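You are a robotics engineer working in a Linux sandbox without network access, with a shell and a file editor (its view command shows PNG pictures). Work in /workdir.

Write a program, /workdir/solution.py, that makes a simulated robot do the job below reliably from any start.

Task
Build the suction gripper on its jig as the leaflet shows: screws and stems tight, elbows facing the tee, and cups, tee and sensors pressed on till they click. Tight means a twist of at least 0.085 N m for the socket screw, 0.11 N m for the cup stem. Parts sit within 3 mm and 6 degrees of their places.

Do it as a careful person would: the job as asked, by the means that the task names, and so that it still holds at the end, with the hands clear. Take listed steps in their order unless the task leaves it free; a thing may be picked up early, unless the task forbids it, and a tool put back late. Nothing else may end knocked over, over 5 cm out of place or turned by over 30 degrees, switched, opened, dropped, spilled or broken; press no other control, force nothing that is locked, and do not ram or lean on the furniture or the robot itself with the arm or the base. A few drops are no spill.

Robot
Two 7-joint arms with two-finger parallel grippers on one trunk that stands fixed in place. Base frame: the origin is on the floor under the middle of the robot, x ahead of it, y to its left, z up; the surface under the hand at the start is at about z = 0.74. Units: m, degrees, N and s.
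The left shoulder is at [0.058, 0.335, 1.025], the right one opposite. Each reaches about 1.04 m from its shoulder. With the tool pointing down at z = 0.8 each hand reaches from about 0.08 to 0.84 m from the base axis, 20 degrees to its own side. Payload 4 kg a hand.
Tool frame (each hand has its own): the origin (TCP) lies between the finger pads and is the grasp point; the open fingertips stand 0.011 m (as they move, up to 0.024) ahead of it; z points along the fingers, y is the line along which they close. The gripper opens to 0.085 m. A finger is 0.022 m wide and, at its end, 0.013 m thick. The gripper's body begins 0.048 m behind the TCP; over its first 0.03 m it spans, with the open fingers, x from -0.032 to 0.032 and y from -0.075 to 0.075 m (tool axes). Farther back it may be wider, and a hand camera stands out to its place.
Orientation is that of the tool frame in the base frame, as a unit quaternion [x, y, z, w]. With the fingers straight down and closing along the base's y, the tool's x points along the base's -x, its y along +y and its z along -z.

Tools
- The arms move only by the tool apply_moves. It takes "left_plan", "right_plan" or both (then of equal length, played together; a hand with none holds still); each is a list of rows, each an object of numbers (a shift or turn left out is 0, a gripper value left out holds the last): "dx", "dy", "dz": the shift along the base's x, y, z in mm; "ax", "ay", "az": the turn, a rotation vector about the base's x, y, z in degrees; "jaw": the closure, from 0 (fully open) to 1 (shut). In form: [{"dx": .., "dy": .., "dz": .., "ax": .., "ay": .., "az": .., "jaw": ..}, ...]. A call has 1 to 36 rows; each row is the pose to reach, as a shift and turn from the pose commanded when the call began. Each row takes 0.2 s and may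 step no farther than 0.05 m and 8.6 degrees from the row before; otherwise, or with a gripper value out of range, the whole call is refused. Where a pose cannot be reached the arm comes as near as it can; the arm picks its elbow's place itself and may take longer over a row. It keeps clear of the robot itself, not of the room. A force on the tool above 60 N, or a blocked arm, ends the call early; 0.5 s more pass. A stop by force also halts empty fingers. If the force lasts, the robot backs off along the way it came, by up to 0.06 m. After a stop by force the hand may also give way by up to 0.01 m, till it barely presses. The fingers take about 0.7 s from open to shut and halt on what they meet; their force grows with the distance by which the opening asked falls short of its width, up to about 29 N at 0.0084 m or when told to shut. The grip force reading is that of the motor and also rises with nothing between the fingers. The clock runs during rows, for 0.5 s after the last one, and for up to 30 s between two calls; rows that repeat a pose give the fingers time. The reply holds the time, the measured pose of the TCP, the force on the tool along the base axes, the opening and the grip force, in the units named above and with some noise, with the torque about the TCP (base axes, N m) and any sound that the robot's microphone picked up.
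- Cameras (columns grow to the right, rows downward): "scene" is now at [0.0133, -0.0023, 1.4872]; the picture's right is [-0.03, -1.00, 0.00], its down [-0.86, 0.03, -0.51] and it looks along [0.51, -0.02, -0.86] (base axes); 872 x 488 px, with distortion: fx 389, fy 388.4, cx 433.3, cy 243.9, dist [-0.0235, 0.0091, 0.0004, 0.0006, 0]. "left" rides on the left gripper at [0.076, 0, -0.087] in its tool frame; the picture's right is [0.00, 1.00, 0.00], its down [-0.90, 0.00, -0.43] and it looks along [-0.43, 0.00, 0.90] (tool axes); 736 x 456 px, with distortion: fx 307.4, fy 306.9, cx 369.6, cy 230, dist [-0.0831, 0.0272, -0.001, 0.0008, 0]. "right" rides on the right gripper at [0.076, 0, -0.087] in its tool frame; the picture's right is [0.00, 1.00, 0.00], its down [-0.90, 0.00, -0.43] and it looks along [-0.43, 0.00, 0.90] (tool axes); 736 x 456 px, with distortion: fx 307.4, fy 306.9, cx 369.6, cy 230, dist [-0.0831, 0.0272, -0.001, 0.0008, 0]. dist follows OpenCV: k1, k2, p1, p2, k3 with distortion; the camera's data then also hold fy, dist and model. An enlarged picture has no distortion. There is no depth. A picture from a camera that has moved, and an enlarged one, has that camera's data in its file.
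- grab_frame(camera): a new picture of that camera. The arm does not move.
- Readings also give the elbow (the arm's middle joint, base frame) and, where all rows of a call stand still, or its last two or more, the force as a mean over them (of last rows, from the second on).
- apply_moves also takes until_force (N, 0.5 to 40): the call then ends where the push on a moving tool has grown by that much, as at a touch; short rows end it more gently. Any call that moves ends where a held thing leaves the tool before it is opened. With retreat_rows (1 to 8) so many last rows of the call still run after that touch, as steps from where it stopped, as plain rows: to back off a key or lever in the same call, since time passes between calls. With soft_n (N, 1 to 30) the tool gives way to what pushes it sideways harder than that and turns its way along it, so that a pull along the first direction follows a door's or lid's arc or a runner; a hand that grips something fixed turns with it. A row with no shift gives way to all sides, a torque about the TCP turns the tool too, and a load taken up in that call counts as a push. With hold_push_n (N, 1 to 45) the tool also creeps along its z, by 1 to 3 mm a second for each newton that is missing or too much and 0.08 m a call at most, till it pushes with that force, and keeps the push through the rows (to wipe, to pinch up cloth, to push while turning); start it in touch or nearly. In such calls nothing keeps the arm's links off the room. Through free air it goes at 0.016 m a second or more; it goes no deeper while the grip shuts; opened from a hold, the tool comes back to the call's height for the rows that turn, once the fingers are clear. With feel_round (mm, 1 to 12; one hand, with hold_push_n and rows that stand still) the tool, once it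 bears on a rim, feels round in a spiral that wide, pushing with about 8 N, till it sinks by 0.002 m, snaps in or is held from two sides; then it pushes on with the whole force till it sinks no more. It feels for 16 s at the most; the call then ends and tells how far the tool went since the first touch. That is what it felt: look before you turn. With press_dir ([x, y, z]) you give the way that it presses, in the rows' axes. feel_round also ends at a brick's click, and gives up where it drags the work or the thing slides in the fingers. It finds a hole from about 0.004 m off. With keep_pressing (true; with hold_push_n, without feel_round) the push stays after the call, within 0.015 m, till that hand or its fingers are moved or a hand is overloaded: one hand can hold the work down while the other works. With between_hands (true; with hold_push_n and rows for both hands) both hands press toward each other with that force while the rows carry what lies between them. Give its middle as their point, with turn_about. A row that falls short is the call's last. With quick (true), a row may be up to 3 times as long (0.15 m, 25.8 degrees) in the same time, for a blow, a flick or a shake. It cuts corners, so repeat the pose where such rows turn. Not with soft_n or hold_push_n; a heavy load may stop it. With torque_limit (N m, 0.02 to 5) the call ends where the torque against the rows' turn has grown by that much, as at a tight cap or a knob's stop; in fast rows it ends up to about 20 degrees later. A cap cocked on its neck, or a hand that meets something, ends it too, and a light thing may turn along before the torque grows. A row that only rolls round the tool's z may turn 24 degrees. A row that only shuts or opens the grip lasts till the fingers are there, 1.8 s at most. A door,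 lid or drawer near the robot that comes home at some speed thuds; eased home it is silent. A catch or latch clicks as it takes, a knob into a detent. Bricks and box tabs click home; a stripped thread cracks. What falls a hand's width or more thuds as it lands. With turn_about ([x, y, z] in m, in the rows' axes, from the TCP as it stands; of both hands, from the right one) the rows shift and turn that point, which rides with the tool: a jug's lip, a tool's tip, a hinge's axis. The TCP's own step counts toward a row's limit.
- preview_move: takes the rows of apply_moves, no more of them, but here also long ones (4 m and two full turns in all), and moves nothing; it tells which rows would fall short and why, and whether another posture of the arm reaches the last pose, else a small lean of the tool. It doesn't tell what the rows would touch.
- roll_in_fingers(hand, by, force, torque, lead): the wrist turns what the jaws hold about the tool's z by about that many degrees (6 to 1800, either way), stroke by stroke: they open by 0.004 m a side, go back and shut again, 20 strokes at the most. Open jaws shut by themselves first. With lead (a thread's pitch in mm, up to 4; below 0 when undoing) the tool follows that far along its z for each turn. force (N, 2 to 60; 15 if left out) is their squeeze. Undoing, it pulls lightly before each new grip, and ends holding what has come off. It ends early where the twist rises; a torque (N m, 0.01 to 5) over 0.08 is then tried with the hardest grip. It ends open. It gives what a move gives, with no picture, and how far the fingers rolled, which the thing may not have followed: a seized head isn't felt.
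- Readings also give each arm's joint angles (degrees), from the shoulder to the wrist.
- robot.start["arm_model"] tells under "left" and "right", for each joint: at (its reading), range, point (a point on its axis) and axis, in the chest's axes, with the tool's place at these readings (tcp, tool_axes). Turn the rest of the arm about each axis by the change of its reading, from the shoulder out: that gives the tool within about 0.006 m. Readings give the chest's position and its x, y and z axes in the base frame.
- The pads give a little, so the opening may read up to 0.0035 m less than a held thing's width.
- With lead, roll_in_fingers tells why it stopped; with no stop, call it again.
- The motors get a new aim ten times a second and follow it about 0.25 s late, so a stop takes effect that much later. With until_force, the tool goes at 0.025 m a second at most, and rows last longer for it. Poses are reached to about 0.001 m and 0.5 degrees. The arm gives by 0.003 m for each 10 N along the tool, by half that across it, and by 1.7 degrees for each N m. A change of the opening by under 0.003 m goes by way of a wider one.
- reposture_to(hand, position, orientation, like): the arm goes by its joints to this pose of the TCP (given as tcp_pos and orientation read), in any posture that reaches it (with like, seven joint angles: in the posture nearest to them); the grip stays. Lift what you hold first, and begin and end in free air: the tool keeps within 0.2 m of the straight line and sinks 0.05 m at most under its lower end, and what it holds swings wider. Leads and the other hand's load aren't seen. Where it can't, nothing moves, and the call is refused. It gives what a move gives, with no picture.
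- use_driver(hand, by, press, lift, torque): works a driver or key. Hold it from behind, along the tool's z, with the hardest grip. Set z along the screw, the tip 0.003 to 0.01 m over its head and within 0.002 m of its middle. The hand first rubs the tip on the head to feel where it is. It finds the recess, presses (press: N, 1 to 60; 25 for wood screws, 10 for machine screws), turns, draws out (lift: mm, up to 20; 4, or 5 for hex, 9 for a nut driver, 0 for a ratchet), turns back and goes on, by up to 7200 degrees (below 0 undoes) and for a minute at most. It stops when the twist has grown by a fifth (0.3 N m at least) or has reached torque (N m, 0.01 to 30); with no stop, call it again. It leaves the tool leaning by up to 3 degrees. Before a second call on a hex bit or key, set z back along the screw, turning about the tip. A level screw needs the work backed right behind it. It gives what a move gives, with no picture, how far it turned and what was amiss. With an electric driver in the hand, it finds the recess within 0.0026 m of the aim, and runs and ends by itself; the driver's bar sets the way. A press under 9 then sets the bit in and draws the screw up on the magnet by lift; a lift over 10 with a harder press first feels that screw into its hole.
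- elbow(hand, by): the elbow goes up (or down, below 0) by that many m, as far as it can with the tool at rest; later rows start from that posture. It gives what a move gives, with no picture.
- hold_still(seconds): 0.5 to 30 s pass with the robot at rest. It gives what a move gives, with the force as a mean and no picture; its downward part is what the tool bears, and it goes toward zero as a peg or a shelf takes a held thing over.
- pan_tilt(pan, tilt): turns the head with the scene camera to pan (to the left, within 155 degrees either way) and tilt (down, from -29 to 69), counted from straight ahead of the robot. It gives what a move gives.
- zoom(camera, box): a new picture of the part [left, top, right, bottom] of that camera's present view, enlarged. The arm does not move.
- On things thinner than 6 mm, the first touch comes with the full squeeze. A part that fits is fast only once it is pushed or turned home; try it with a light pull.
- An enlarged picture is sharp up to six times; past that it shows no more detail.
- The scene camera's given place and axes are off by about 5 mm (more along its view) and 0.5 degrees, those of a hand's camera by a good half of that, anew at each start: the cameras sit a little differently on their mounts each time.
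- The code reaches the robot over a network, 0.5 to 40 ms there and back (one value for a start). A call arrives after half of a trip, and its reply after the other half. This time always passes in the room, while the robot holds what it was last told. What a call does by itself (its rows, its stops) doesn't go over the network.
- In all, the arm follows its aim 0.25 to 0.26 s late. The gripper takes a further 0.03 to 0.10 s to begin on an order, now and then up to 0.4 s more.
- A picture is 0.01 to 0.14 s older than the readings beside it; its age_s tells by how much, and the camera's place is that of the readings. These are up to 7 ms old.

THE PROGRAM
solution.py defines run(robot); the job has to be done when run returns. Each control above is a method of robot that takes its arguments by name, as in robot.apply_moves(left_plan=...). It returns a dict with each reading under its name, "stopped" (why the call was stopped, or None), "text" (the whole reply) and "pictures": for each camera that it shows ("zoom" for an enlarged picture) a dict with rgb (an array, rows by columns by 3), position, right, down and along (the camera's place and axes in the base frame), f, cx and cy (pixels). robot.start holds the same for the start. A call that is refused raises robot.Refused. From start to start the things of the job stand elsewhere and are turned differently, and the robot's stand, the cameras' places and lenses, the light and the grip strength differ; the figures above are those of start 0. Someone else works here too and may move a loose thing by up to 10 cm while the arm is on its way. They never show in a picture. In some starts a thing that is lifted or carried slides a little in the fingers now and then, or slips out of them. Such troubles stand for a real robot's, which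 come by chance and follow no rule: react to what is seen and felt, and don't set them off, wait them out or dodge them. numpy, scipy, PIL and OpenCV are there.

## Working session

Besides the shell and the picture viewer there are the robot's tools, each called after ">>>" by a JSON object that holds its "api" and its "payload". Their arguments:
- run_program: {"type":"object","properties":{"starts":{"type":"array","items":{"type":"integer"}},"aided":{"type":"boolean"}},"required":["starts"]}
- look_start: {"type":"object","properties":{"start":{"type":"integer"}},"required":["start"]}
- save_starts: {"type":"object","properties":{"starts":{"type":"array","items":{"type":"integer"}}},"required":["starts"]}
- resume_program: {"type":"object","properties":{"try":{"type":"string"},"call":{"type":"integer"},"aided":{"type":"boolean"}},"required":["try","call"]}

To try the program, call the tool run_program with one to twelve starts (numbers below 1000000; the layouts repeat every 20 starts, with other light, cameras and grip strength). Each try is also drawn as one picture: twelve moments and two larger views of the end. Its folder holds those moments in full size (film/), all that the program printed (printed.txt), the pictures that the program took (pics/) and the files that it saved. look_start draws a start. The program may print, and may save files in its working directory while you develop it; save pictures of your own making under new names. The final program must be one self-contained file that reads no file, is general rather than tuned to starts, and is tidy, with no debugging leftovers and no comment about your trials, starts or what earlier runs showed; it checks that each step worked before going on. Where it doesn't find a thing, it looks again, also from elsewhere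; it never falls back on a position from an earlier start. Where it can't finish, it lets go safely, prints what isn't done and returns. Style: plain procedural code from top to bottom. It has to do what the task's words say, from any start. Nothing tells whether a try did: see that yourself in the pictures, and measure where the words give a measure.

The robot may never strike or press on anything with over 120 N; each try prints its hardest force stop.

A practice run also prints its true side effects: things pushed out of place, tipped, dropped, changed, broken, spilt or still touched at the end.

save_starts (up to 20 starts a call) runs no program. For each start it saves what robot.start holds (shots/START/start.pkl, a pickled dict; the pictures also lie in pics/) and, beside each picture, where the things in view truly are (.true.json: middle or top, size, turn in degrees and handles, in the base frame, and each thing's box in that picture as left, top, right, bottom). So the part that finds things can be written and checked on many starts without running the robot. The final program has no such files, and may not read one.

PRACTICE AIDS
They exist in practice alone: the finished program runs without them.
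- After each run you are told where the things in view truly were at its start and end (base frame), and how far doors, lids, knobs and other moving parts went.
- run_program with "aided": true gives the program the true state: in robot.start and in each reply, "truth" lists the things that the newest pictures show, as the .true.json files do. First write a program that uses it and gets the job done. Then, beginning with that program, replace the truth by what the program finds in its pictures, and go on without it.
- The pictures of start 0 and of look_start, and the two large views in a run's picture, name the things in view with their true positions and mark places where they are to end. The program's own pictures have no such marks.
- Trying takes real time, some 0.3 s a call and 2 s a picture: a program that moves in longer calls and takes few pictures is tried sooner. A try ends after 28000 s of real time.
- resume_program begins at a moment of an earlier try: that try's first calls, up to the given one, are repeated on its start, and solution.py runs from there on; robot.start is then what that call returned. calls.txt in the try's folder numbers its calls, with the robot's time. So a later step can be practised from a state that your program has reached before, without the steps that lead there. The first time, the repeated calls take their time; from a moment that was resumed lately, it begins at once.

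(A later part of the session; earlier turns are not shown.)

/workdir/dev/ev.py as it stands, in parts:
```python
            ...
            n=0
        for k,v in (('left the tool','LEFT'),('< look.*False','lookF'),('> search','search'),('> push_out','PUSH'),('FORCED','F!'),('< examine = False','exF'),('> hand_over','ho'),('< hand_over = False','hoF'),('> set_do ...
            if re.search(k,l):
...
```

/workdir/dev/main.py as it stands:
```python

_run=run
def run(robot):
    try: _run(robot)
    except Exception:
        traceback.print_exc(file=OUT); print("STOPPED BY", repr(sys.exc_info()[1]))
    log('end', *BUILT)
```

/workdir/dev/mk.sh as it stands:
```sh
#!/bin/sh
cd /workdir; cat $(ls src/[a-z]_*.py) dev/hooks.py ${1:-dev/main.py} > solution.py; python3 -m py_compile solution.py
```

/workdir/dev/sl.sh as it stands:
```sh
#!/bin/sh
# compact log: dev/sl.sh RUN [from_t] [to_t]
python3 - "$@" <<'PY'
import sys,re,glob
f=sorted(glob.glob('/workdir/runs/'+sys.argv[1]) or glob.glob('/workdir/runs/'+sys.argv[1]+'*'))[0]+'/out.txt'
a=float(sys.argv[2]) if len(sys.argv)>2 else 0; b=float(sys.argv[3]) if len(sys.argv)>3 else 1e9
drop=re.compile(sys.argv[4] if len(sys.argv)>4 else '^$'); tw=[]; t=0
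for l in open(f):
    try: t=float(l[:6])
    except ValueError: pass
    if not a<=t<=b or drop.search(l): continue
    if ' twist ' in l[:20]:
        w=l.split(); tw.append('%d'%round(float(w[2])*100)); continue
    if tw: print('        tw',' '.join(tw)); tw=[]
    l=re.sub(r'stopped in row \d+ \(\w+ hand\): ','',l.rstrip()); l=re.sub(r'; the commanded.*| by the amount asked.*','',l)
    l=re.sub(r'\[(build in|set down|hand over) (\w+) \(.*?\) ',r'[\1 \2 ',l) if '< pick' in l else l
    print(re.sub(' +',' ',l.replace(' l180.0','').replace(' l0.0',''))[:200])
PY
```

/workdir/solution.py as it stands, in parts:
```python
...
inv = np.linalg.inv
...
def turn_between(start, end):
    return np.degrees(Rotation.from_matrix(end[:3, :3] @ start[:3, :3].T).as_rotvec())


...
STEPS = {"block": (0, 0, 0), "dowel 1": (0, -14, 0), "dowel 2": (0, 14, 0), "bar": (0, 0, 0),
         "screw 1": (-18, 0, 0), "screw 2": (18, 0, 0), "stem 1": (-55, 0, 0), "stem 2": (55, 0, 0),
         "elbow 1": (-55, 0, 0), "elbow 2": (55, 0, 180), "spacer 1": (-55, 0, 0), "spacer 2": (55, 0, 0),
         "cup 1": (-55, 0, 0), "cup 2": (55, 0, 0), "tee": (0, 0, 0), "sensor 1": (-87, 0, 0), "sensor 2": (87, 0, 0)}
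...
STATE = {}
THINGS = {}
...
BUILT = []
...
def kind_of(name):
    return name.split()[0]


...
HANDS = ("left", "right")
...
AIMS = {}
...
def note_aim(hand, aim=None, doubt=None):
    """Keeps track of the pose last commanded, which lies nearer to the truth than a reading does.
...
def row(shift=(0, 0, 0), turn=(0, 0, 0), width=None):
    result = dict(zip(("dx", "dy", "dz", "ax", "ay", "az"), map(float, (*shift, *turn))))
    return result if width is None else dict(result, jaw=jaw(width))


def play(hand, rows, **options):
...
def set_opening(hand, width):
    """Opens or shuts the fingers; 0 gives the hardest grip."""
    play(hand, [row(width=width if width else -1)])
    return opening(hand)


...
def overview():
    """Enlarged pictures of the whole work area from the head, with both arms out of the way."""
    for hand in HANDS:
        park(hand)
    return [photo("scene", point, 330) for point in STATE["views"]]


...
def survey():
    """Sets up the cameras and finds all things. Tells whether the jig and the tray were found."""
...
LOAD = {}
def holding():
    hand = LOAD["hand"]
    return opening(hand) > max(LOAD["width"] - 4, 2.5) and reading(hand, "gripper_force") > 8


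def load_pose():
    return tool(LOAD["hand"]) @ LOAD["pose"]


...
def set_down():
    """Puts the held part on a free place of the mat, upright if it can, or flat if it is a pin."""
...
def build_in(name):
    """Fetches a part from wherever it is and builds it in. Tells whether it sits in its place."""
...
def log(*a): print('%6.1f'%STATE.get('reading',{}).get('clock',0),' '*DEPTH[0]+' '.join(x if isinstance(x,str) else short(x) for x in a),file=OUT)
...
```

```bash
cd /workdir && cat > dev/main_drop.py <<'EOF'

# ---- forced drops (practice only)
class PartCap(Exception): pass
DROPS={}; RNG=[None]; LIMIT=[1e9]; CAP[0]=3000
_follow=follow
def follow(hand,poses,width=None,**o):
    poses=list(poses); name=LOAD.get('name')
    if sys._getframe(1).f_code.co_name=='carry' and sys._getframe(3).f_code.co_name=='insert' and DROPS.get(name,0)>0:
        DROPS[name]-=1; i=int(RNG[0].integers(1,max(len(poses)-1,2)))
        if i>20: _follow(hand,poses[:i-10]); poses=poses[i-10:]; i=10
        start=AIMS[hand][0]
        rows=[row(f[:3,3]-start[:3,3],turn_between(start,f),LOAD['width']+9 if k>=i else None) for k,f in enumerate(poses[:i+2])]
        r=play(hand,rows); set_opening(hand,LOAD['width']+12); set_opening(hand,0)
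        log('FORCED drop',name,'at',inv(THINGS['jig'])@load_pose()); return r
    return _follow(hand,poses,width,**o)
_act2=act
def act(control,**kw):
    r=_act2(control,**kw)
    if r.get('clock',0)>LIMIT[0]: LIMIT[0]=1e9; raise PartCap()
    return r
_push=push_out; PUSHES=collections.Counter()
def push_out(name):
    PUSHES[name]+=1; log('nogrip',name,inv(THINGS['jig'])@THINGS[name])
    if PUSHES[name]>3: raise PartCap()
    return _push(name)
def build():
    RNG[0]=np.random.default_rng(int(abs(sum(STATE['robot'].start['left_tcp_pos'])*1e5)))
    early=RNG[0].random()<0.34
    for n in STEPS:
        k=kind_of(n)
        DROPS[n]=(dict(block=2,dowel=1,bar=3,screw=1,stem=1).get(k,0) if early else 0 if k in('block','dowel','bar','screw') else int(RNG[0].random()<0.7))
    log('drops',str(DROPS))
    if not survey(): return
    for n in STEPS:
        k=kind_of(n)
        if early and k=='elbow': break
        if k in('elbow','spacer','cup') and 'stem '+n[-1] not in BUILT: continue
        if k in('spacer','cup') and 'elbow '+n[-1] not in BUILT: continue
        if k=='cup' and 'spacer '+n[-1] not in BUILT: continue
        LIMIT[0]=STATE['reading']['clock']+300+220*DROPS[n]
        try: ok=build_in(n)
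        except PartCap: ok=False
        LIMIT[0]=1e9
        if not ok:
            log('FAILED',n)
            for h in HANDS: note_aim(h)
            if LOAD and holding(): set_down()
            overview()
            if k in('block','bar') or (k=='dowel' and n=='dowel 2' and 'dowel 1' not in BUILT): break
EOF
cat dev/main.py >> dev/main_drop.py; sed -i "s/('FORCED','F!'),/('FORCED','F!'),('FAILED','FAILED'),/" dev/ev.py; dev/mk.sh dev/main_drop.py; cp -r src /tmp/src_023; grep -n "_getframe(3)" solution.py
```

```text
1934:    if sys._getframe(1).f_code.co_name=='carry' and sys._getframe(3).f_code.co_name=='insert' and DROPS.get(name,0)>0:
```

>>> {"api": "run_program", "payload": {"starts": [16,17,18,19,20,21,22,23,24,25,26,27], "aided": true}}

```text
start 16: the program ran to its end; ended at 1599 s after 726 calls; force stops 0; side effects: none; picture: runs/023_start16/film.png
truly, at the start (base frame, m): head block middle [0.675, -0.355, 0.76], turned 162.0 degrees; cross bar middle [0.647, -0.072, 0.76], turned -83.0 degrees; dowel pin middle [0.467, 0.174, 0.757], turned -116.0 degrees; banjo elbow middle [0.45, -0.181, 0.746], turned 0.0 degrees; brass spacer middle [0.381, -0.228, 0.745], turned -162.0 degrees; dowel pin middle [0.517, 0.15, 0.757], turned -116.0 degrees; banjo elbow middle [0.499, -0.266, 0.746], turned -132.0 degrees; brass spacer middle [0.437, -0.249, 0.745], turned -132.0 degrees; socket screw middle [0.515, 0.271, 0.755], turned -116.0 degrees; socket screw middle [0.491, 0.222, 0.755], turned -116.0 degrees; cup stem middle [0.564, 0.247, 0.772], turned -116.0 degrees; cup stem middle [0.54, 0.198, 0.772], turned -116.0 degrees; suction cup middle [0.679, -0.285, 0.749], turned -40.0 degrees; suction cup middle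 [0.574, -0.134, 0.749], turned -17.0 degrees; plate sensor middle [0.613, 0.223, 0.773], turned -116.0 degrees; plate sensor middle [0.59, 0.174, 0.773], turned -116.0 degrees
truly, at the end (base frame, m): head block middle [0.46, -0.05, 0.802], turned -92.0 degrees; cross bar middle [0.46, -0.05, 0.826], turned -90.0 degrees; dowel pin middle [0.474, -0.05, 0.822], turned -140.0 degrees; banjo elbow middle [0.45, -0.181, 0.746], turned 0.0 degrees; brass spacer middle [0.381, -0.228, 0.745], turned -162.0 degrees; dowel pin middle [0.446, -0.05, 0.822], turned 9.0 degrees; banjo elbow middle [0.499, -0.266, 0.746], turned -132.0 degrees; brass spacer middle [0.437, -0.249, 0.745], turned -132.0 degrees; socket screw middle [0.46, -0.032, 0.826], turned 79.0 degrees; socket screw middle [0.459, -0.068, 0.826], turned -112.0 degrees; cup stem middle [0.46, 0.005, 0.848], turned -131.0 degrees; cup stem middle [0.459, -0.105, 0.848], turned -127.0 degrees; suction cup middle [0.746, -0.308, 0.749], turned -49.0 degrees; suction cup middle [0.574, -0.134, 0.749], turned -17.0 degrees; plate sensor middle [0.613, 0.223, 0.773], turned -116.0 degrees; plate sensor middle [0.59, 0.174, 0.773], turned -116.0 degrees
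Not done: elbow 1 is not built in; elbow 2 is not built in; spacer 1 is not built in; spacer 2 is not built in; cup 1 is not built in; cup 2 is not built in; tee is not built in; sensor 1 is not built in; sensor 2 is not built in

start 17: the program ran to its end; ended at 1504 s after 490 calls; force stops 0; side effects: none; picture: runs/023_start17/film.png
truly, at the start (base frame, m): head block middle [0.55, -0.161, 0.76], turned 38.0 degrees; cross bar middle [0.537, 0.064, 0.76], turned -73.0 degrees; banjo elbow middle [0.452, -0.131, 0.746], turned 139.0 degrees; brass spacer middle [0.276, -0.132, 0.745], turned -124.0 degrees; dowel pin middle [0.323, 0.169, 0.757], turned -95.0 degrees; banjo elbow middle [0.32, -0.252, 0.746], turned -31.0 degrees; brass spacer middle [0.392, -0.126, 0.745], turned -60.0 degrees; cup stem middle [0.333, 0.276, 0.772], turned -95.0 degrees; cup stem middle [0.328, 0.222, 0.772], turned -95.0 degrees; suction cup middle [0.435, -0.244, 0.749], turned -162.0 degrees; suction cup middle [0.451, -0.077, 0.749], turned 66.0 degrees; plate sensor middle [0.388, 0.271, 0.773], turned -95.0 degrees; plate sensor middle [0.383, 0.217, 0.773], turned -95.0 degrees; tube tee middle [0.433, 0.173, 0.765], turned -95.0 degrees; t-handle hex key middle [0.448, 0.27, 0.803], turned -95.0 degrees; bar rest middle [0.537, 0.064, 0.748], turned 17.0 degrees
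truly, at the end (base frame, m): head block middle [0.36, 0.0, 0.802], turned 90.0 degrees; cross bar middle [0.497, 0.047, 0.744], turned -77.0 degrees; dowel pin middle [0.374, 0.0, 0.822], turned 135.0 degrees; banjo elbow middle [0.452, -0.131, 0.746], turned 139.0 degrees; brass spacer middle [0.276, -0.132, 0.745], turned -124.0 degrees; dowel pin middle [0.346, 0.0, 0.822], turned 174.0 degrees; banjo elbow middle [0.32, -0.252, 0.746], turned -31.0 degrees; brass spacer middle [0.392, -0.126, 0.745], turned -60.0 degrees; socket screw middle [0.278, 0.281, 0.755], turned -95.0 degrees; socket screw middle [0.273, 0.227, 0.755], turned -95.0 degrees; cup stem middle [0.333, 0.276, 0.772], turned -95.0 degrees; cup stem middle [0.328, 0.222, 0.772], turned -95.0 degrees; suction cup middle [0.435, -0.244, 0.749], turned -162.0 degrees; suction cup middle [0.451, -0.077, 0.749], turned 66.0 degrees; plate sensor middle [0.387, 0.271, 0.773], turned -95.0 degrees; plate sensor middle [0.383, 0.217, 0.773], turned -95.0 degrees
Not done: bar is not built in; screw 1 is not built in; screw 2 is not built in; stem 1 is not built in; stem 2 is not built in; elbow 1 is not built in; elbow 2 is not built in; spacer 1 is not built in; spacer 2 is not built in; cup 1 is not built in; cup 2 is not built in; tee is not built in; sensor 1 is not built in; sensor 2 is not built in

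start 18: the program ran to its end; ended at 2657 s after 1094 calls; force stops 0; side effects: none; picture: runs/023_start18/film.png
truly, at the start (base frame, m): head block middle [0.289, -0.111, 0.76], turned -49.0 degrees; cross bar middle [0.522, 0.054, 0.76], turned -90.0 degrees; dowel pin middle [0.35, 0.273, 0.757], turned -67.0 degrees; banjo elbow middle [0.57, -0.155, 0.746], turned -133.0 degrees; brass spacer middle [0.257, 0.053, 0.745], turned 164.0 degrees; dowel pin middle [0.4, 0.295, 0.757], turned -67.0 degrees; banjo elbow middle [0.376, -0.046, 0.746], turned -157.0 degrees; brass spacer middle [0.244, -0.026, 0.745], turned -136.0 degrees; socket screw middle [0.307, 0.372, 0.755], turned -67.0 degrees; socket screw middle [0.328, 0.323, 0.755], turned -67.0 degrees; cup stem middle [0.357, 0.394, 0.772], turned -67.0 degrees; cup stem middle [0.379, 0.344, 0.772], turned -67.0 degrees; suction cup middle [0.4, -0.1, 0.749], turned -125.0 degrees; suction cup middle [0.477, -0.077, 0.749], turned -126.0 degrees; plate sensor middle [0.408, 0.416, 0.773], turned -67.0 degrees; plate sensor middle [0.429, 0.366, 0.773], turned -67.0 degrees
truly, at the end (base frame, m): head block middle [0.36, 0.1, 0.802], turned -92.0 degrees; cross bar middle [0.36, 0.1, 0.826], turned -92.0 degrees; dowel pin middle [0.374, 0.1, 0.822], turned -50.0 degrees; banjo elbow middle [0.361, 0.148, 0.849], turned -92.0 degrees; brass spacer middle [0.362, 0.155, 0.86], turned -137.0 degrees; dowel pin middle [0.346, 0.101, 0.822], turned -11.0 degrees; banjo elbow middle [0.357, 0.052, 0.849], turned 94.0 degrees; brass spacer middle [0.358, 0.045, 0.86], turned -94.0 degrees; socket screw middle [0.361, 0.118, 0.827], turned -51.0 degrees; socket screw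 middle [0.36, 0.082, 0.826], turned 97.0 degrees; cup stem middle [0.361, 0.155, 0.848], turned -88.0 degrees; cup stem middle [0.358, 0.045, 0.848], turned -58.0 degrees; suction cup middle [0.358, 0.045, 0.874], turned -165.0 degrees; suction cup middle [0.361, 0.155, 0.875], turned -147.0 degrees; plate sensor middle [0.372, 0.21, 0.755], turned -152.0 degrees; plate sensor middle [0.331, -0.1, 0.746], turned 88.0 degrees
Not done: sensor 1 is not built in; sensor 2 is not built in

start 19: the program ran to its end; ended at 2503 s after 1057 calls; force stops 0; side effects: none; picture: runs/023_start19/film.png
truly, at the start (base frame, m): head block middle [0.327, -0.17, 0.76], turned -101.0 degrees; cross bar middle [0.53, -0.014, 0.76], turned -95.0 degrees; dowel pin middle [0.338, 0.149, 0.757], turned -80.0 degrees; banjo elbow middle [0.462, 0.066, 0.746], turned -98.0 degrees; brass spacer middle [0.436, -0.145, 0.745], turned -150.0 degrees; dowel pin middle [0.392, 0.159, 0.757], turned -80.0 degrees; banjo elbow middle [0.513, -0.232, 0.746], turned -41.0 degrees; brass spacer middle [0.39, -0.272, 0.745], turned -114.0 degrees; socket screw middle [0.319, 0.256, 0.755], turned -80.0 degrees; socket screw middle [0.329, 0.203, 0.755], turned -80.0 degrees; cup stem middle [0.374, 0.265, 0.772], turned -80.0 degrees; cup stem middle [0.383, 0.212, 0.772], turned -80.0 degrees; suction cup middle [0.493, -0.16, 0.749], turned 77.0 degrees; suction cup middle [0.233, -0.133, 0.749], turned -162.0 degrees; plate sensor middle [0.428, 0.275, 0.773], turned -80.0 degrees; plate sensor middle [0.437, 0.221, 0.773], turned -80.0 degrees
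truly, at the end (base frame, m): head block middle [0.36, 0.0, 0.802], turned -92.0 degrees; cross bar middle [0.36, 0.0, 0.826], turned -92.0 degrees; banjo elbow middle [0.362, 0.048, 0.849], turned -91.0 degrees; brass spacer middle [0.362, 0.055, 0.86], turned 161.0 degrees; dowel pin middle [0.346, 0.0, 0.822], turned -138.0 degrees; banjo elbow middle [0.359, -0.048, 0.849], turned 88.0 degrees; brass spacer middle [0.358, -0.055, 0.86], turned -71.0 degrees; socket screw middle [0.361, 0.018, 0.826], turned 80.0 degrees; socket screw middle [0.36, -0.018, 0.826], turned 79.0 degrees; cup stem middle [0.362, 0.055, 0.848], turned -87.0 degrees; cup stem middle [0.358, -0.055, 0.848], turned 108.0 degrees; suction cup middle [0.358, -0.055, 0.874], turned 154.0 degrees; suction cup middle [0.362, 0.055, 0.874], turned 46.0 degrees; plate sensor middle [0.363, 0.086, 0.85], turned 180.0 degrees; plate sensor middle [0.357, -0.087, 0.85], turned -34.0 degrees; tube tee middle [0.403, 0.061, 0.774], turned -30.0 degrees
Not done: tee is not built in

start 20: the program ran to its end; ended at 1631 s after 517 calls; force stops 0; side effects: none; picture: runs/023_start20/film.png
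truly, at the start (base frame, m): head block middle [0.432, -0.237, 0.76], turned -149.0 degrees; cross bar middle [0.561, 0.036, 0.76], turned -108.0 degrees; dowel pin middle [0.408, 0.215, 0.757], turned -94.0 degrees; banjo elbow middle [0.314, 0.04, 0.746], turned 118.0 degrees; brass spacer middle [0.313, -0.008, 0.745], turned -120.0 degrees; dowel pin middle [0.463, 0.211, 0.757], turned -94.0 degrees; banjo elbow middle [0.601, -0.137, 0.746], turned -100.0 degrees; brass spacer middle [0.643, 0.105, 0.745], turned 146.0 degrees; socket screw middle [0.414, 0.322, 0.755], turned -94.0 degrees; socket screw middle [0.411, 0.268, 0.755], turned -94.0 degrees; cup stem middle [0.469, 0.319, 0.772], turned -94.0 degrees; cup stem middle [0.466, 0.265, 0.772], turned -94.0 degrees; suction cup middle [0.538, -0.177, 0.749], turned -25.0 degrees; suction cup middle [0.344, -0.277, 0.749], turned 108.0 degrees; plate sensor middle [0.524, 0.316, 0.773], turned -94.0 degrees; plate sensor middle [0.521, 0.262, 0.773], turned -94.0 degrees
truly, at the end (base frame, m): head block middle [0.41, 0.05, 0.802], turned -91.0 degrees; cross bar middle [0.456, 0.048, 0.76], turned -92.0 degrees; dowel pin middle [0.424, 0.05, 0.822], turned -60.0 degrees; banjo elbow middle [0.314, 0.04, 0.746], turned 118.0 degrees; brass spacer middle [0.313, -0.008, 0.745], turned -120.0 degrees; dowel pin middle [0.404, 0.05, 0.826], turned -143.0 degrees; banjo elbow middle [0.601, -0.137, 0.746], turned -100.0 degrees; brass spacer middle [0.643, 0.105, 0.745], turned 146.0 degrees; socket screw middle [0.414, 0.322, 0.755], turned -94.0 degrees; socket screw middle [0.411, 0.268, 0.755], turned -94.0 degrees; cup stem middle [0.469, 0.319, 0.772], turned -94.0 degrees; cup stem middle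 [0.466, 0.265, 0.772], turned -94.0 degrees; suction cup middle [0.538, -0.177, 0.749], turned -25.0 degrees; suction cup middle [0.344, -0.277, 0.749], turned 108.0 degrees; plate sensor middle [0.524, 0.316, 0.773], turned -94.0 degrees; plate sensor middle [0.521, 0.262, 0.773], turned -94.0 degrees
Not done: dowel 2 is not built in; bar is not built in; screw 1 is not built in; screw 2 is not built in; stem 1 is not built in; stem 2 is not built in; elbow 1 is not built in; elbow 2 is not built in; spacer 1 is not built in; spacer 2 is not built in; cup 1 is not built in; cup 2 is not built in; tee is not built in; sensor 1 is not built in; sensor 2 is not built in

start 21: the program ran to its end; ended at 1909 s after 687 calls; force stops 0; side effects: none; picture: runs/023_start21/film.png
truly, at the start (base frame, m): head block middle [0.364, -0.306, 0.76], turned 177.0 degrees; cross bar middle [0.62, -0.1, 0.76], turned -90.0 degrees; dowel pin middle [0.425, 0.075, 0.757], turned -86.0 degrees; banjo elbow middle [0.56, -0.138, 0.746], turned -68.0 degrees; brass spacer middle [0.557, -0.042, 0.745], turned -124.0 degrees; dowel pin middle [0.48, 0.078, 0.757], turned -86.0 degrees; banjo elbow middle [0.578, -0.251, 0.746], turned 71.0 degrees; brass spacer middle [0.578, -0.395, 0.745], turned 128.0 degrees; socket screw middle [0.418, 0.182, 0.755], turned -86.0 degrees; socket screw middle [0.421, 0.128, 0.755], turned -86.0 degrees; cup stem middle [0.473, 0.186, 0.772], turned -86.0 degrees; cup stem middle [0.476, 0.132, 0.772], turned -86.0 degrees; suction cup middle [0.467, -0.377, 0.749], turned 115.0 degrees; suction cup middle [0.547, -0.343, 0.749], turned 2.0 degrees; plate sensor middle [0.528, 0.189, 0.773], turned -86.0 degrees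; plate sensor middle [0.531, 0.135, 0.773], turned -86.0 degrees
truly, at the end (base frame, m): head block middle [0.46, -0.1, 0.802], turned -92.0 degrees; cross bar middle [0.46, -0.1, 0.826], turned -92.0 degrees; dowel pin middle [0.474, -0.1, 0.822], turned -58.0 degrees; banjo elbow middle [0.461, -0.052, 0.849], turned -91.0 degrees; brass spacer middle [0.557, -0.042, 0.745], turned -124.0 degrees; dowel pin middle [0.446, -0.1, 0.822], turned -121.0 degrees; banjo elbow middle [0.578, -0.251, 0.746], turned 71.0 degrees; brass spacer middle [0.461, -0.045, 0.86], turned -88.0 degrees; socket screw middle [0.461, -0.082, 0.826], turned 58.0 degrees; socket screw middle [0.46, -0.118, 0.826], turned 63.0 degrees; cup stem middle [0.461, -0.045, 0.848], turned 4.0 degrees; cup stem middle [0.476, -0.002, 0.759], turned -13.0 degrees; suction cup middle [0.467, -0.377, 0.749], turned 115.0 degrees; suction cup middle [0.461, -0.045, 0.874], turned 88.0 degrees; plate sensor middle [0.462, -0.013, 0.85], turned -176.0 degrees; plate sensor middle [0.457, -0.187, 0.85], turned -47.0 degrees
Not done: stem 1 is not built in; elbow 1 is not built in; spacer 1 is not built in; cup 1 is not built in

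start 22: the program ran to its end; ended at 2216 s after 1113 calls; force stops 0; side effects: none; picture: runs/023_start22/film.png
truly, at the start (base frame, m): head block middle [0.348, -0.359, 0.76], turned 84.0 degrees; cross bar middle [0.545, -0.048, 0.76], turned -82.0 degrees; dowel pin middle [0.31, 0.22, 0.757], turned -103.0 degrees; banjo elbow middle [0.379, -0.145, 0.746], turned -121.0 degrees; brass spacer middle [0.519, -0.246, 0.745], turned 171.0 degrees; dowel pin middle [0.364, 0.207, 0.757], turned -103.0 degrees; banjo elbow middle [0.489, -0.365, 0.746], turned -58.0 degrees; brass spacer middle [0.288, -0.119, 0.745], turned -4.0 degrees; socket screw middle [0.334, 0.325, 0.755], turned -103.0 degrees; socket screw middle [0.322, 0.272, 0.755], turned -103.0 degrees; cup stem middle [0.388, 0.312, 0.772], turned -103.0 degrees; cup stem middle [0.376, 0.26, 0.772], turned -103.0 degrees; suction cup middle [0.616, -0.017, 0.749], turned -74.0 degrees; suction cup middle [0.29, -0.024, 0.749], turned 104.0 degrees; plate sensor middle [0.442, 0.3, 0.773], turned -103.0 degrees; plate sensor middle [0.43, 0.247, 0.773], turned -103.0 degrees
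truly, at the end (base frame, m): head block middle [0.41, 0.0, 0.802], turned 89.0 degrees; cross bar middle [0.41, 0.0, 0.826], turned -91.0 degrees; dowel pin middle [0.424, 0.0, 0.822], turned -85.0 degrees; banjo elbow middle [0.409, -0.048, 0.849], turned 89.0 degrees; brass spacer middle [0.409, -0.055, 0.86], turned -117.0 degrees; dowel pin middle [0.396, 0.0, 0.822], turned -121.0 degrees; banjo elbow middle [0.411, 0.048, 0.849], turned -93.0 degrees; brass spacer middle [0.412, 0.054, 0.86], turned 121.0 degrees; socket screw middle [0.41, 0.018, 0.826], turned -15.0 degrees; socket screw middle [0.41, -0.018, 0.826], turned 69.0 degrees; cup stem middle [0.411, 0.055, 0.848], turned -115.0 degrees; cup stem middle [0.409, -0.055, 0.848], turned -132.0 degrees; suction cup middle [0.409, -0.055, 0.874], turned -35.0 degrees; suction cup middle [0.109, 0.121, 0.055], turned 11.0 degrees; plate sensor middle [0.412, 0.087, 0.851], turned 180.0 degrees; plate sensor middle [0.408, -0.088, 0.85], turned 71.0 degrees
Not done: cup 2 is not built in

start 23: the program ran to its end; ended at 777 s after 330 calls; force stops 0; side effects: none; picture: runs/023_start23/film.png
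truly, at the start (base frame, m): head block middle [0.581, -0.169, 0.76], turned 168.0 degrees; cross bar middle [0.679, 0.038, 0.76], turned -89.0 degrees; dowel pin middle [0.486, 0.244, 0.757], turned -92.0 degrees; banjo elbow middle [0.504, -0.138, 0.746], turned 118.0 degrees; brass spacer middle [0.679, -0.184, 0.745], turned -97.0 degrees; dowel pin middle [0.541, 0.242, 0.757], turned -92.0 degrees; banjo elbow middle [0.407, 0.075, 0.746], turned 126.0 degrees; brass spacer middle [0.689, -0.105, 0.745], turned -137.0 degrees; socket screw middle [0.49, 0.352, 0.755], turned -92.0 degrees; socket screw middle [0.488, 0.298, 0.755], turned -92.0 degrees; cup stem middle [0.545, 0.35, 0.772], turned -92.0 degrees; cup stem middle [0.543, 0.296, 0.772], turned -92.0 degrees; suction cup middle [0.454, -0.294, 0.749], turned -42.0 degrees; suction cup middle [0.595, 0.006, 0.749], turned -178.0 degrees; plate sensor middle [0.6, 0.348, 0.773], turned -92.0 degrees; plate sensor middle [0.598, 0.294, 0.773], turned -92.0 degrees
truly, at the end (base frame, m): head block middle [0.51, 0.05, 0.802], turned -90.0 degrees; cross bar middle [0.679, 0.038, 0.76], turned -89.0 degrees; dowel pin middle [0.524, 0.05, 0.822], turned 19.0 degrees; banjo elbow middle [0.504, -0.138, 0.746], turned 118.0 degrees; brass spacer middle [0.679, -0.184, 0.745], turned -97.0 degrees; dowel pin middle [0.596, -0.125, 0.744], turned 177.0 degrees; banjo elbow middle [0.407, 0.075, 0.746], turned 126.0 degrees; brass spacer middle [0.689, -0.105, 0.745], turned -137.0 degrees; socket screw middle [0.49, 0.352, 0.755], turned -92.0 degrees; socket screw middle [0.488, 0.298, 0.755], turned -92.0 degrees; cup stem middle [0.545, 0.35, 0.772], turned -92.0 degrees; cup stem middle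 [0.543, 0.296, 0.772], turned -92.0 degrees; suction cup middle [0.454, -0.294, 0.749], turned -42.0 degrees; suction cup middle [0.595, 0.006, 0.749], turned -178.0 degrees; plate sensor middle [0.6, 0.348, 0.773], turned -92.0 degrees; plate sensor middle [0.598, 0.294, 0.773], turned -92.0 degrees
Not done: a move was refused (row 1 steps farther than a row can; nothing moved); dowel 2 is not built in; bar is not built in; screw 1 is not built in; screw 2 is not built in; stem 1 is not built in; stem 2 is not built in; elbow 1 is not built in; elbow 2 is not built in; spacer 1 is not built in; spacer 2 is not built in; cup 1 is not built in; cup 2 is not built in; tee is not built in; sensor 1 is not built in; sensor 2 is not built in

start 24: the program ran to its end; ended at 3013 s after 1160 calls; force stops 0; side effects: twin jig was pushed out of place; picture: runs/023_start24/film.png
truly, at the start (base frame, m): head block middle [0.463, -0.307, 0.76], turned -147.0 degrees; cross bar middle [0.556, 0.067, 0.76], turned -95.0 degrees; dowel pin middle [0.377, 0.248, 0.757], turned -93.0 degrees; banjo elbow middle [0.3, -0.133, 0.746], turned 6.0 degrees; brass spacer middle [0.32, -0.169, 0.745], turned 117.0 degrees; dowel pin middle [0.432, 0.246, 0.757], turned -93.0 degrees; banjo elbow middle [0.562, -0.149, 0.746], turned -25.0 degrees; brass spacer middle [0.572, -0.066, 0.745], turned -47.0 degrees; socket screw middle [0.382, 0.356, 0.755], turned -93.0 degrees; socket screw middle [0.38, 0.302, 0.755], turned -93.0 degrees; cup stem middle [0.437, 0.354, 0.772], turned -93.0 degrees; cup stem middle [0.435, 0.3, 0.772], turned -93.0 degrees; suction cup middle [0.499, -0.157, 0.749], turned 170.0 degrees; suction cup middle [0.365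, -0.139, 0.749], turned 158.0 degrees; plate sensor middle [0.492, 0.351, 0.773], turned -93.0 degrees; plate sensor middle [0.49, 0.297, 0.773], turned -93.0 degrees
truly, at the end (base frame, m): head block middle [0.396, 0.275, 0.811], turned 10.0 degrees; cross bar middle [0.395, 0.273, 0.835], turned 10.0 degrees; dowel pin middle [0.393, 0.286, 0.832], turned 10.0 degrees; banjo elbow middle [0.367, 0.076, 0.748], turned 105.0 degrees; brass spacer middle [0.386, -0.012, 0.745], turned 155.0 degrees; dowel pin middle [0.398, 0.259, 0.83], turned -54.0 degrees; banjo elbow middle [0.443, 0.275, 0.86], turned -142.0 degrees; brass spacer middle [0.572, -0.066, 0.745], turned -47.0 degrees; socket screw middle [0.378, 0.269, 0.834], turned 97.0 degrees; socket screw middle [0.413, 0.276, 0.836], turned 179.0 degrees; cup stem middle [0.34, 0.261, 0.854], turned -17.0 degrees; cup stem middle [0.448, 0.28, 0.86], turned -19.0 degrees; suction cup middle [0.499, -0.157, 0.749], turned 170.0 degrees; suction cup middle [0.365, -0.139, 0.749], turned 158.0 degrees; plate sensor middle [0.515, 0.245, 0.746], turned 43.0 degrees; plate sensor middle [0.509, 0.369, 0.76], turned -40.0 degrees
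STOPPED BY RuntimeError('dev time cap')

start 25: the program ran to its end; ended at 426 s after 150 calls; force stops 0; side effects: none; picture: runs/023_start25/film.png
truly, at the start (base frame, m): head block middle [0.361, -0.024, 0.76], turned -96.0 degrees; cross bar middle [0.599, -0.073, 0.76], turned -97.0 degrees; dowel pin middle [0.426, 0.164, 0.757], turned -89.0 degrees; banjo elbow middle [0.663, 0.131, 0.746], turned 144.0 degrees; brass spacer middle [0.614, 0.107, 0.745], turned -63.0 degrees; dowel pin middle [0.481, 0.164, 0.757], turned -89.0 degrees; banjo elbow middle [0.354, -0.212, 0.746], turned 178.0 degrees; brass spacer middle [0.487, -0.274, 0.745], turned 143.0 degrees; socket screw middle [0.424, 0.271, 0.755], turned -89.0 degrees; socket screw middle [0.425, 0.217, 0.755], turned -89.0 degrees; cup stem middle [0.479, 0.272, 0.772], turned -89.0 degrees; cup stem middle [0.48, 0.218, 0.772], turned -89.0 degrees; suction cup middle [0.634, -0.212, 0.749], turned 55.0 degrees; suction cup middle [0.667, -0.082, 0.749], turned 157.0 degrees; plate sensor middle [0.534, 0.273, 0.773], turned -89.0 degrees; plate sensor middle [0.535, 0.219, 0.773], turned -89.0 degrees
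truly, at the end (base frame, m): head block middle [0.46, 0.0, 0.802], turned -88.0 degrees; cross bar middle [0.369, 0.0, 0.754], turned -124.0 degrees; dowel pin middle [0.474, 0.001, 0.822], turned -104.0 degrees; banjo elbow middle [0.663, 0.131, 0.746], turned 144.0 degrees; brass spacer middle [0.614, 0.107, 0.745], turned -63.0 degrees; dowel pin middle [0.446, 0.0, 0.822], turned -45.0 degrees; banjo elbow middle [0.354, -0.212, 0.746], turned 178.0 degrees; brass spacer middle [0.487, -0.274, 0.745], turned 143.0 degrees; socket screw middle [0.424, 0.271, 0.755], turned -89.0 degrees; socket screw middle [0.425, 0.217, 0.755], turned -89.0 degrees; cup stem middle [0.479, 0.272, 0.772], turned -89.0 degrees; cup stem middle [0.48, 0.218, 0.772], turned -89.0 degrees; suction cup middle [0.634, -0.212, 0.749], turned 55.0 degrees; suction cup middle [0.667, -0.082, 0.749], turned 157.0 degrees; plate sensor middle [0.534, 0.273, 0.773], turned -89.0 degrees; plate sensor middle [0.535, 0.219, 0.773], turned -89.0 degrees
Not done: bar is not built in; screw 1 is not built in; screw 2 is not built in; stem 1 is not built in; stem 2 is not built in; elbow 1 is not built in; elbow 2 is not built in; spacer 1 is not built in; spacer 2 is not built in; cup 1 is not built in; cup 2 is not built in; tee is not built in; sensor 1 is not built in; sensor 2 is not built in

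start 26: the program ran to its end; ended at 2567 s after 942 calls; force stops 0; side effects: none; picture: runs/023_start26/film.png
truly, at the start (base frame, m): head block middle [0.434, -0.308, 0.76], turned -117.0 degrees; cross bar middle [0.588, 0.025, 0.76], turned -88.0 degrees; dowel pin middle [0.387, 0.204, 0.757], turned -81.0 degrees; banjo elbow middle [0.353, 0.035, 0.746], turned -132.0 degrees; brass spacer middle [0.654, 0.131, 0.745], turned 67.0 degrees; dowel pin middle [0.441, 0.213, 0.757], turned -81.0 degrees; banjo elbow middle [0.539, -0.236, 0.746], turned -142.0 degrees; brass spacer middle [0.656, -0.223, 0.745], turned -112.0 degrees; socket screw middle [0.37, 0.311, 0.755], turned -81.0 degrees; socket screw middle [0.378, 0.257, 0.755], turned -81.0 degrees; cup stem middle [0.424, 0.319, 0.772], turned -81.0 degrees; cup stem middle [0.432, 0.266, 0.772], turned -81.0 degrees; suction cup middle [0.524, -0.148, 0.749], turned 53.0 degrees; suction cup middle [0.629, -0.284, 0.749], turned 28.0 degrees; plate sensor middle [0.478, 0.328, 0.773], turned -81.0 degrees; plate sensor middle [0.487, 0.275, 0.773], turned -81.0 degrees
truly, at the end (base frame, m): head block middle [0.46, 0.0, 0.802], turned -92.0 degrees; cross bar middle [0.46, 0.0, 0.826], turned -92.0 degrees; dowel pin middle [0.474, -0.001, 0.822], turned -80.0 degrees; banjo elbow middle [0.458, -0.048, 0.849], turned 89.0 degrees; brass spacer middle [0.458, -0.055, 0.86], turned -60.0 degrees; dowel pin middle [0.446, 0.0, 0.822], turned -55.0 degrees; banjo elbow middle [0.461, 0.048, 0.849], turned -92.0 degrees; brass spacer middle [0.461, 0.055, 0.86], turned -167.0 degrees; socket screw middle [0.461, 0.018, 0.826], turned 67.0 degrees; socket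 screw middle [0.46, -0.018, 0.826], turned 84.0 degrees; cup stem middle [0.461, 0.055, 0.848], turned 3.0 degrees; cup stem middle [0.458, -0.055, 0.848], turned -83.0 degrees; suction cup middle [0.458, -0.055, 0.874], turned 139.0 degrees; suction cup middle [0.461, 0.055, 0.874], turned 115.0 degrees; plate sensor middle [0.462, 0.086, 0.85], turned 130.0 degrees; plate sensor middle [0.504, 0.175, 0.751], turned 94.0 degrees
Not done: tee is not built in; sensor 1 is not built in

start 27: the program ran to its end; ended at 1629 s after 573 calls; force stops 0; side effects: none; picture: runs/023_start27/film.png
truly, at the start (base frame, m): head block middle [0.595, -0.13, 0.76], turned -88.0 degrees; cross bar middle [0.619, 0.014, 0.76], turned -88.0 degrees; dowel pin middle [0.383, 0.152, 0.757], turned -86.0 degrees; banjo elbow middle [0.348, -0.195, 0.746], turned 111.0 degrees; brass spacer middle [0.688, -0.187, 0.745], turned -161.0 degrees; dowel pin middle [0.438, 0.156, 0.757], turned -86.0 degrees; banjo elbow middle [0.53, -0.272, 0.746], turned -132.0 degrees; brass spacer middle [0.472, -0.132, 0.745], turned 36.0 degrees; socket screw middle [0.375, 0.259, 0.755], turned -86.0 degrees; socket screw middle [0.379, 0.206, 0.755], turned -86.0 degrees; cup stem middle [0.429, 0.264, 0.772], turned -86.0 degrees; cup stem middle [0.434, 0.21, 0.772], turned -86.0 degrees; suction cup middle [0.479, -0.342, 0.749], turned 49.0 degrees; suction cup middle [0.678, -0.113, 0.749], turned 23.0 degrees; plate sensor middle [0.484, 0.268, 0.773], turned -86.0 degrees; plate sensor middle [0.488, 0.214, 0.773], turned -86.0 degrees
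truly, at the end (base frame, m): head block middle [0.46, 0.0, 0.802], turned -91.0 degrees; cross bar middle [0.571, 0.048, 0.751], turned -87.0 degrees; dowel pin middle [0.474, 0.0, 0.822], turned 123.0 degrees; banjo elbow middle [0.348, -0.195, 0.746], turned 111.0 degrees; brass spacer middle [0.688, -0.187, 0.745], turned -161.0 degrees; dowel pin middle [0.446, 0.0, 0.822], turned 156.0 degrees; banjo elbow middle [0.53, -0.272, 0.746], turned -132.0 degrees; brass spacer middle [0.472, -0.132, 0.745], turned 36.0 degrees; socket screw middle [0.374, 0.26, 0.755], turned -85.0 degrees; socket screw middle [0.379, 0.206, 0.755], turned -85.0 degrees; cup stem middle [0.429, 0.264, 0.772], turned -85.0 degrees; cup stem middle [0.434, 0.21, 0.772], turned -85.0 degrees; suction cup middle [0.479, -0.342, 0.749], turned 49.0 degrees; suction cup middle [0.678, -0.113, 0.749], turned 23.0 degrees; plate sensor middle [0.484, 0.269, 0.773], turned -85.0 degrees; plate sensor middle [0.488, 0.215, 0.773], turned -85.0 degrees
Not done: bar is not built in; screw 1 is not built in; screw 2 is not built in; stem 1 is not built in; stem 2 is not built in; elbow 1 is not built in; elbow 2 is not built in; spacer 1 is not built in; spacer 2 is not built in; cup 1 is not built in; cup 2 is not built in; tee is not built in; sensor 1 is not built in; sensor 2 is not built in
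```

```bash
cd /workdir && python3 dev/ev.py 023 | sed 's/| .*//' | cut -c1-900
```

```text
023_start16 1598s bl:192[F!,insF,search,F!,insF,search] do1:96[F!,insF,search,exF] do2:289[F!,insF,search,exF7,lookF,pickF,search,lookF,pickF,search,exF6] ba:172[F!,insF,search,F!,insF,F!,insF] sc1:217[pickF,F!,insF,unseen2,search,ho,LEFT,201°] sc2:258[F!,insF,search,LEFT,171°] st1:172[F!,insF,search,-6°] st2:180[F!,insF,search,2tries,-4°] 
023_start17 1504s bl:214[F!,insF,search,F!,insF,search,exF] do1:146[F!,insF,search,sd,ho] do2:158[F!,insF,unseen2,search,sd,ho] ba:965[F!,insF,search,F!,insF,search,sd,pickF,search,pickF2,search,pickF,lookF,pickF,search,lookF,pickF,search,exF,pickF,search,pickF3,search,pickF,search,FAILED] 
023_start18 2657s bl:55 do1:37 do2:21 ba:30[2tries] sc1:143[203°] sc2:105[LEFT,336°] st1:212[F!,insF,search,ho,-7°] st2:202[F!,insF,search,-4°] el1:275[sd,lookF,pickF,search,F!,insF,unseen,search,sd] el2:39 sp1:81[F!,insF,unseen,search] sp2:24 cu1:117[thud,F!,insF,search,sd] cu2:127[F!,insF,search,sd] te:44 se1:573[F!,insF,unseen2,search,sd,ho,hoF,sd,ho,LEFT,hoF,search,ho,FAILED,sd] se2:546[F!,insF,search,exF3,search,exF,FAILED] 
023_start19 2502s bl:50 do1:32 do2:21 ba:22 sc1:199[207°] sc2:183[206°] st1:223[F!,insF,search,ho,-6°] st2:180[F!,insF,search,-7°] el1:132[lookF,pickF,search,F!,insF,search] el2:154[F!,insF,search,sd] sp1:74[F!,insF,unseen,search] sp2:291[search,exF,sd,F!,insF,search,exF3] cu1:121[F!,insF,search,sd] cu2:210[search,F!,insF,search,sd2] te:523[F!,insF,search,FAILED] se1:26 se2:34 
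023_start20 1630s bl:183[F!,insF,search,F!,insF,search] do1:157[F!,insF,search,sd,ho,3tries] do2:276[F!,insF,unseen2,search,exF2,gripNone,PUSH,search,exF2,gripNone,PUSH,search,exF2,gripNone,PUSH,search,exF2,gripNone,FAILED] ba:993[F!,insF,noasm,unseen2,search,sd,exF,search,sd,exF,search,sd,exF,search,sd,exF,search,sd,exF,search,sd,exF,search,sd,exF,search,sd,exF,search,gripNone,PUSH,search,FAILED] 
023_start21 1908s bl:55 do1:32 do2:25[pickF] ba:22 sc1:121[209°] sc2:123[LEFT,213°] st1:524[thud,F!,insF,search,exF5,FAILED] st2:311[F!,insF,search,sd,ho,-6°] el2:139[search,F!,insF,search] sp2:145[F!,insF,search,sd] cu2:67[F!,insF,search] te:44 se1:29 se2:244[F!,insF,search,sd,exF,search,sd,ho] 
023_start22 2216s bl:52 do1:37 do2:27[2tries] ba:28[2tries] sc1:232[205°] sc2:213[211°] st1:167[F!,insF,search,10°] st2:96[-6°] el1:234[sd,F!,insF,unseen,search,sd] el2:80[F!,insF,search] sp1:62[F!,insF,search] sp2:79[thud,F!,insF,search] cu1:92[F!,insF,search,2tries] cu2:524[search,thud2,F!,insF,unseen2,search2,exF,FAILED] te:39[2tries] se1:190[thud,F!,insF,unseen2,search,ho,hoF,sd,ho] se2:35 
023_start23 776s bl:204[F!,insF,search,F!,insF,search] do1:412[F!,insF,search,pickF,search,ho,LEFT,hoF,search,exF4,lookF,pickF,search,exF4,sd,ho] do2:141[F!,insF,search,ho,sd] 
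023_start24 3012s bl:53 do1:32 do2:21 ba:21 sc1:221[208°] sc2:202[202°] st1:87[-1°] st2:166[F!,insF,search,-3°] el1:137[F!,insF,search,lookF,pickF,search] el2:530[search,thud,F!,insF,search,sd,noasm,thud,noasm,unseen,search,exF3,FAILED] sp1:302[noasm,thud,noasm,unseen,search,exF4,FAILED] te:532[lookF,pickF,search,FAILED] se1:539[lookF,LEFT,pickF,search,F!,insF,search,exF2,search,exF,FAILED] se2:147[lookF,pickF,search,pickF,search,pickF,search] 
023_start25 425s bl:41 do1:21 do2:20 ba:321[LEFT,insF,unseen2,search,sd,pickF,search,FAILED] 
023_start26 2567s bl:51 do1:32 do2:23 ba:24 sc1:147[201°] sc2:140[215°] st1:168[F!,insF,search,2tries,-9°] st2:277[F!,insF,search,sd,ho,-4°] el1:27 el2:140[F!,insF,search,sd] sp1:77[F!,insF,search] sp2:130[lookF,pickF,search,F!,insF,search] cu1:26 cu2:23 te:523[F!,insF,search,exF,FAILED] se1:531[thud,F!,insF,search,exF,search,gripNone,PUSH,search,FAILED] se2:201[F!,insF,search,exF,sd,ho] 
023_start27 1628s bl:325[F!,insF,unseen2,search,F!,insF,unseen2,search,sd2] do1:181[F!,insF,unseen2,search,exF3,sd,ho] do2:87[F!,insF,search,ho] ba:1014[F!,insF,unseen2,search,sd8,gripNone,PUSH,search,sd2,pickF,search,FAILED,sd] 
```

```bash
cd /workdir && grep -n "build_in" runs/023_start24/out.txt | sed -n 17,22p | cut -c1-60; dev/sl.sh 023_start24 940 1200 'fit |< carry.*True' | cut -c1-170 | head -70
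```

```text
290: 824.5 > build_in #457 elbow 1
351: 961.9 < build_in = True 42s
352: 961.9 > build_in #516 elbow 2
461:1492.2 > build_in #663 spacer 1
534:1794.3 > build_in #823 tee
558:2326.5 > build_in #898 sensor 1
 943.4 < look right elbow 1 = True (435.2 -118.2 740.0 y12.5) TRUE [-0.9, -0.3, -0.5] y12.0 t0
 947.5 < pick elbow 1 [build in right 31.35 14] = True
 948.8 > insert #509
 952.4 < measure_load pic48 = None (-0.6 -6.8 25.9 y90.4 l179.7) prior (-0.2 -6.8 25.8 y90.0) TRUE [0.5, 0.1, -0.5] y88.0 t1
 952.4 < sight_assembly pic48 elbow 1 . = True
 960.1 < push_down 35.50 5 = None foot (407.3 -4.9 840.8 y88.3 l0.1)
 960.1 < insert = True
 961.9 < sight_assembly pic49 elbow 1 . = True
 961.9 < seen_on_assembly pic49 elbow 1 = (407.4 -4.0 841.6 y87.4 l0.1) seat (407.3 -4.1 842.5 y88.5) TRUE [0.5, -0.7, 0.0] y88.0 t0
 961.9 < inspect right elbow 1 3 = (407.4 -4.0 841.6 y87.4 l0.1)
 961.9 < build_in = True 42s
 961.9 > build_in #516 elbow 2
 961.9 > search #516 elbow 2
 967.8 sightings [pic50 pic51 pic52]
 967.8 sightings [pic50 pic51 pic52]
1005.0 sightings [pic53]
1043.7 sightings [pic54]
1076.8 sightings [pic55]
1110.9 sightings [pic56] 0.49 (291.4 -133.8 740.0 y6.1)
1110.9 > examine #539 elbow 2 [298.2, -133.1, 746.5]
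1146.8 sightings [pic57] 0.49 (290.9 -132.8 740.0 y6.1)
1146.8 sightings [pic58] 0.48 (292.5 -132.3 740.0 y6.2)
1146.8 < examine = True (292.5 -132.3 740.0 y6.2) TRUE [0.7, -1.4, -0.5] y6.0 t0 4s
1146.8 < search = True 130s
1146.8 < choose_grip elbow 2 [] = [build in right (299.3 -131.6 765.0 y96.2) 31.35 14]
1156.0 < look right elbow 2 = True (292.5 -132.3 740.0 y6.3) TRUE [0.7, -1.4, -0.5] y6.0 t0
1160.0 < pick elbow 2 [build in right 31.35 14] = True
1161.3 > insert #556
1164.9 ! #557 right (388.6 53.0 907.9 y18.1 l179.8) F [0.4, 0.6, 0.5] op 40.20 heard: thud
1167.2 FORCED drop elbow 2 at (8.6 22.7 142.9 y-161.9 l0.2)
1167.2 < carry (409.7 99.1 907.0 y-1.5) = False
1167.2 < insert = False
1167.2 > search #559 elbow 2
1184.1 sightings [pic60]
```

```bash
cd /workdir && dev/sl.sh 023_start24 1184 1330 'fit |< carry.*True|sightings' | cut -c1-170 | head -50
```

```text
1212.4 > examine #569 elbow 2 [384.1, 84.8, 764.8]
1237.2 < examine = True (379.0 79.3 764.8 y88.9 l90.0) TRUE [0.4, -2.0, -0.8] y87.0 t90 7s
1237.2 < search = True 43s
1237.2 < choose_grip elbow 2 [[build in right (299.3 -131.6 765.0 y96.2) 31.35 14]] = [set down left (370.9 86.2 782.4 y178.9 l150.0) 31.35 14] 4s
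1254.6 < look left elbow 2 = True (378.6 77.7 764.8 y96.6 l90.0) TRUE [1.7, -1.2, -0.8] y87.0 t90
1258.7 < pick elbow 2 [set down left 31.35 14] = True
1262.5 > set_down #585
1272.8 < carry (358.7 -249.1 774.9 y-173.6 l130.0) = False
1274.4 > examine #590 elbow 2 [377.4, -226.2, 748.0] 30
1293.3 < examine = True (386.2 -238.8 740.0 y89.3) TRUE [2.7, 1.0, -0.5] y89.0 t180 7s
1293.3 < set_down = True 8s
1293.3 < choose_grip elbow 2 [[build in right (299.3 -131.6 765.0 y96.2) 31.35 14] [set down left (370.9 86.2 782.4 y178.9 l150.0) 31.35 14]] = [build in right (386.3 -23
1308.8 < look right elbow 2 = True (389.0 -237.6 740.0 y88.2) TRUE [-0.2, -0.2, -0.5] y89.0 t180
1313.2 < pick elbow 2 [build in right 31.35 14] = True
1314.5 > insert #608
1321.1 < measure_load pic70 = None (-0.2 6.7 25.3 y-89.7 l179.9) prior (0.4 6.8 25.1 y-90.0) TRUE [-0.5, -0.0, 0.6] y-91.0 t179
1321.1 < sight_assembly pic70 elbow 2 . = False
1328.8 < push_down 35.50 5 = None foot (410.0 106.0 840.3 y-91.6 l0.3)
1328.8 < insert = True
1329.8 ! #614 right (409.7 99.4 865.1 y178.7 l179.6) F [0.2, 0.4, -0.6] op 40.40 heard: thud
```

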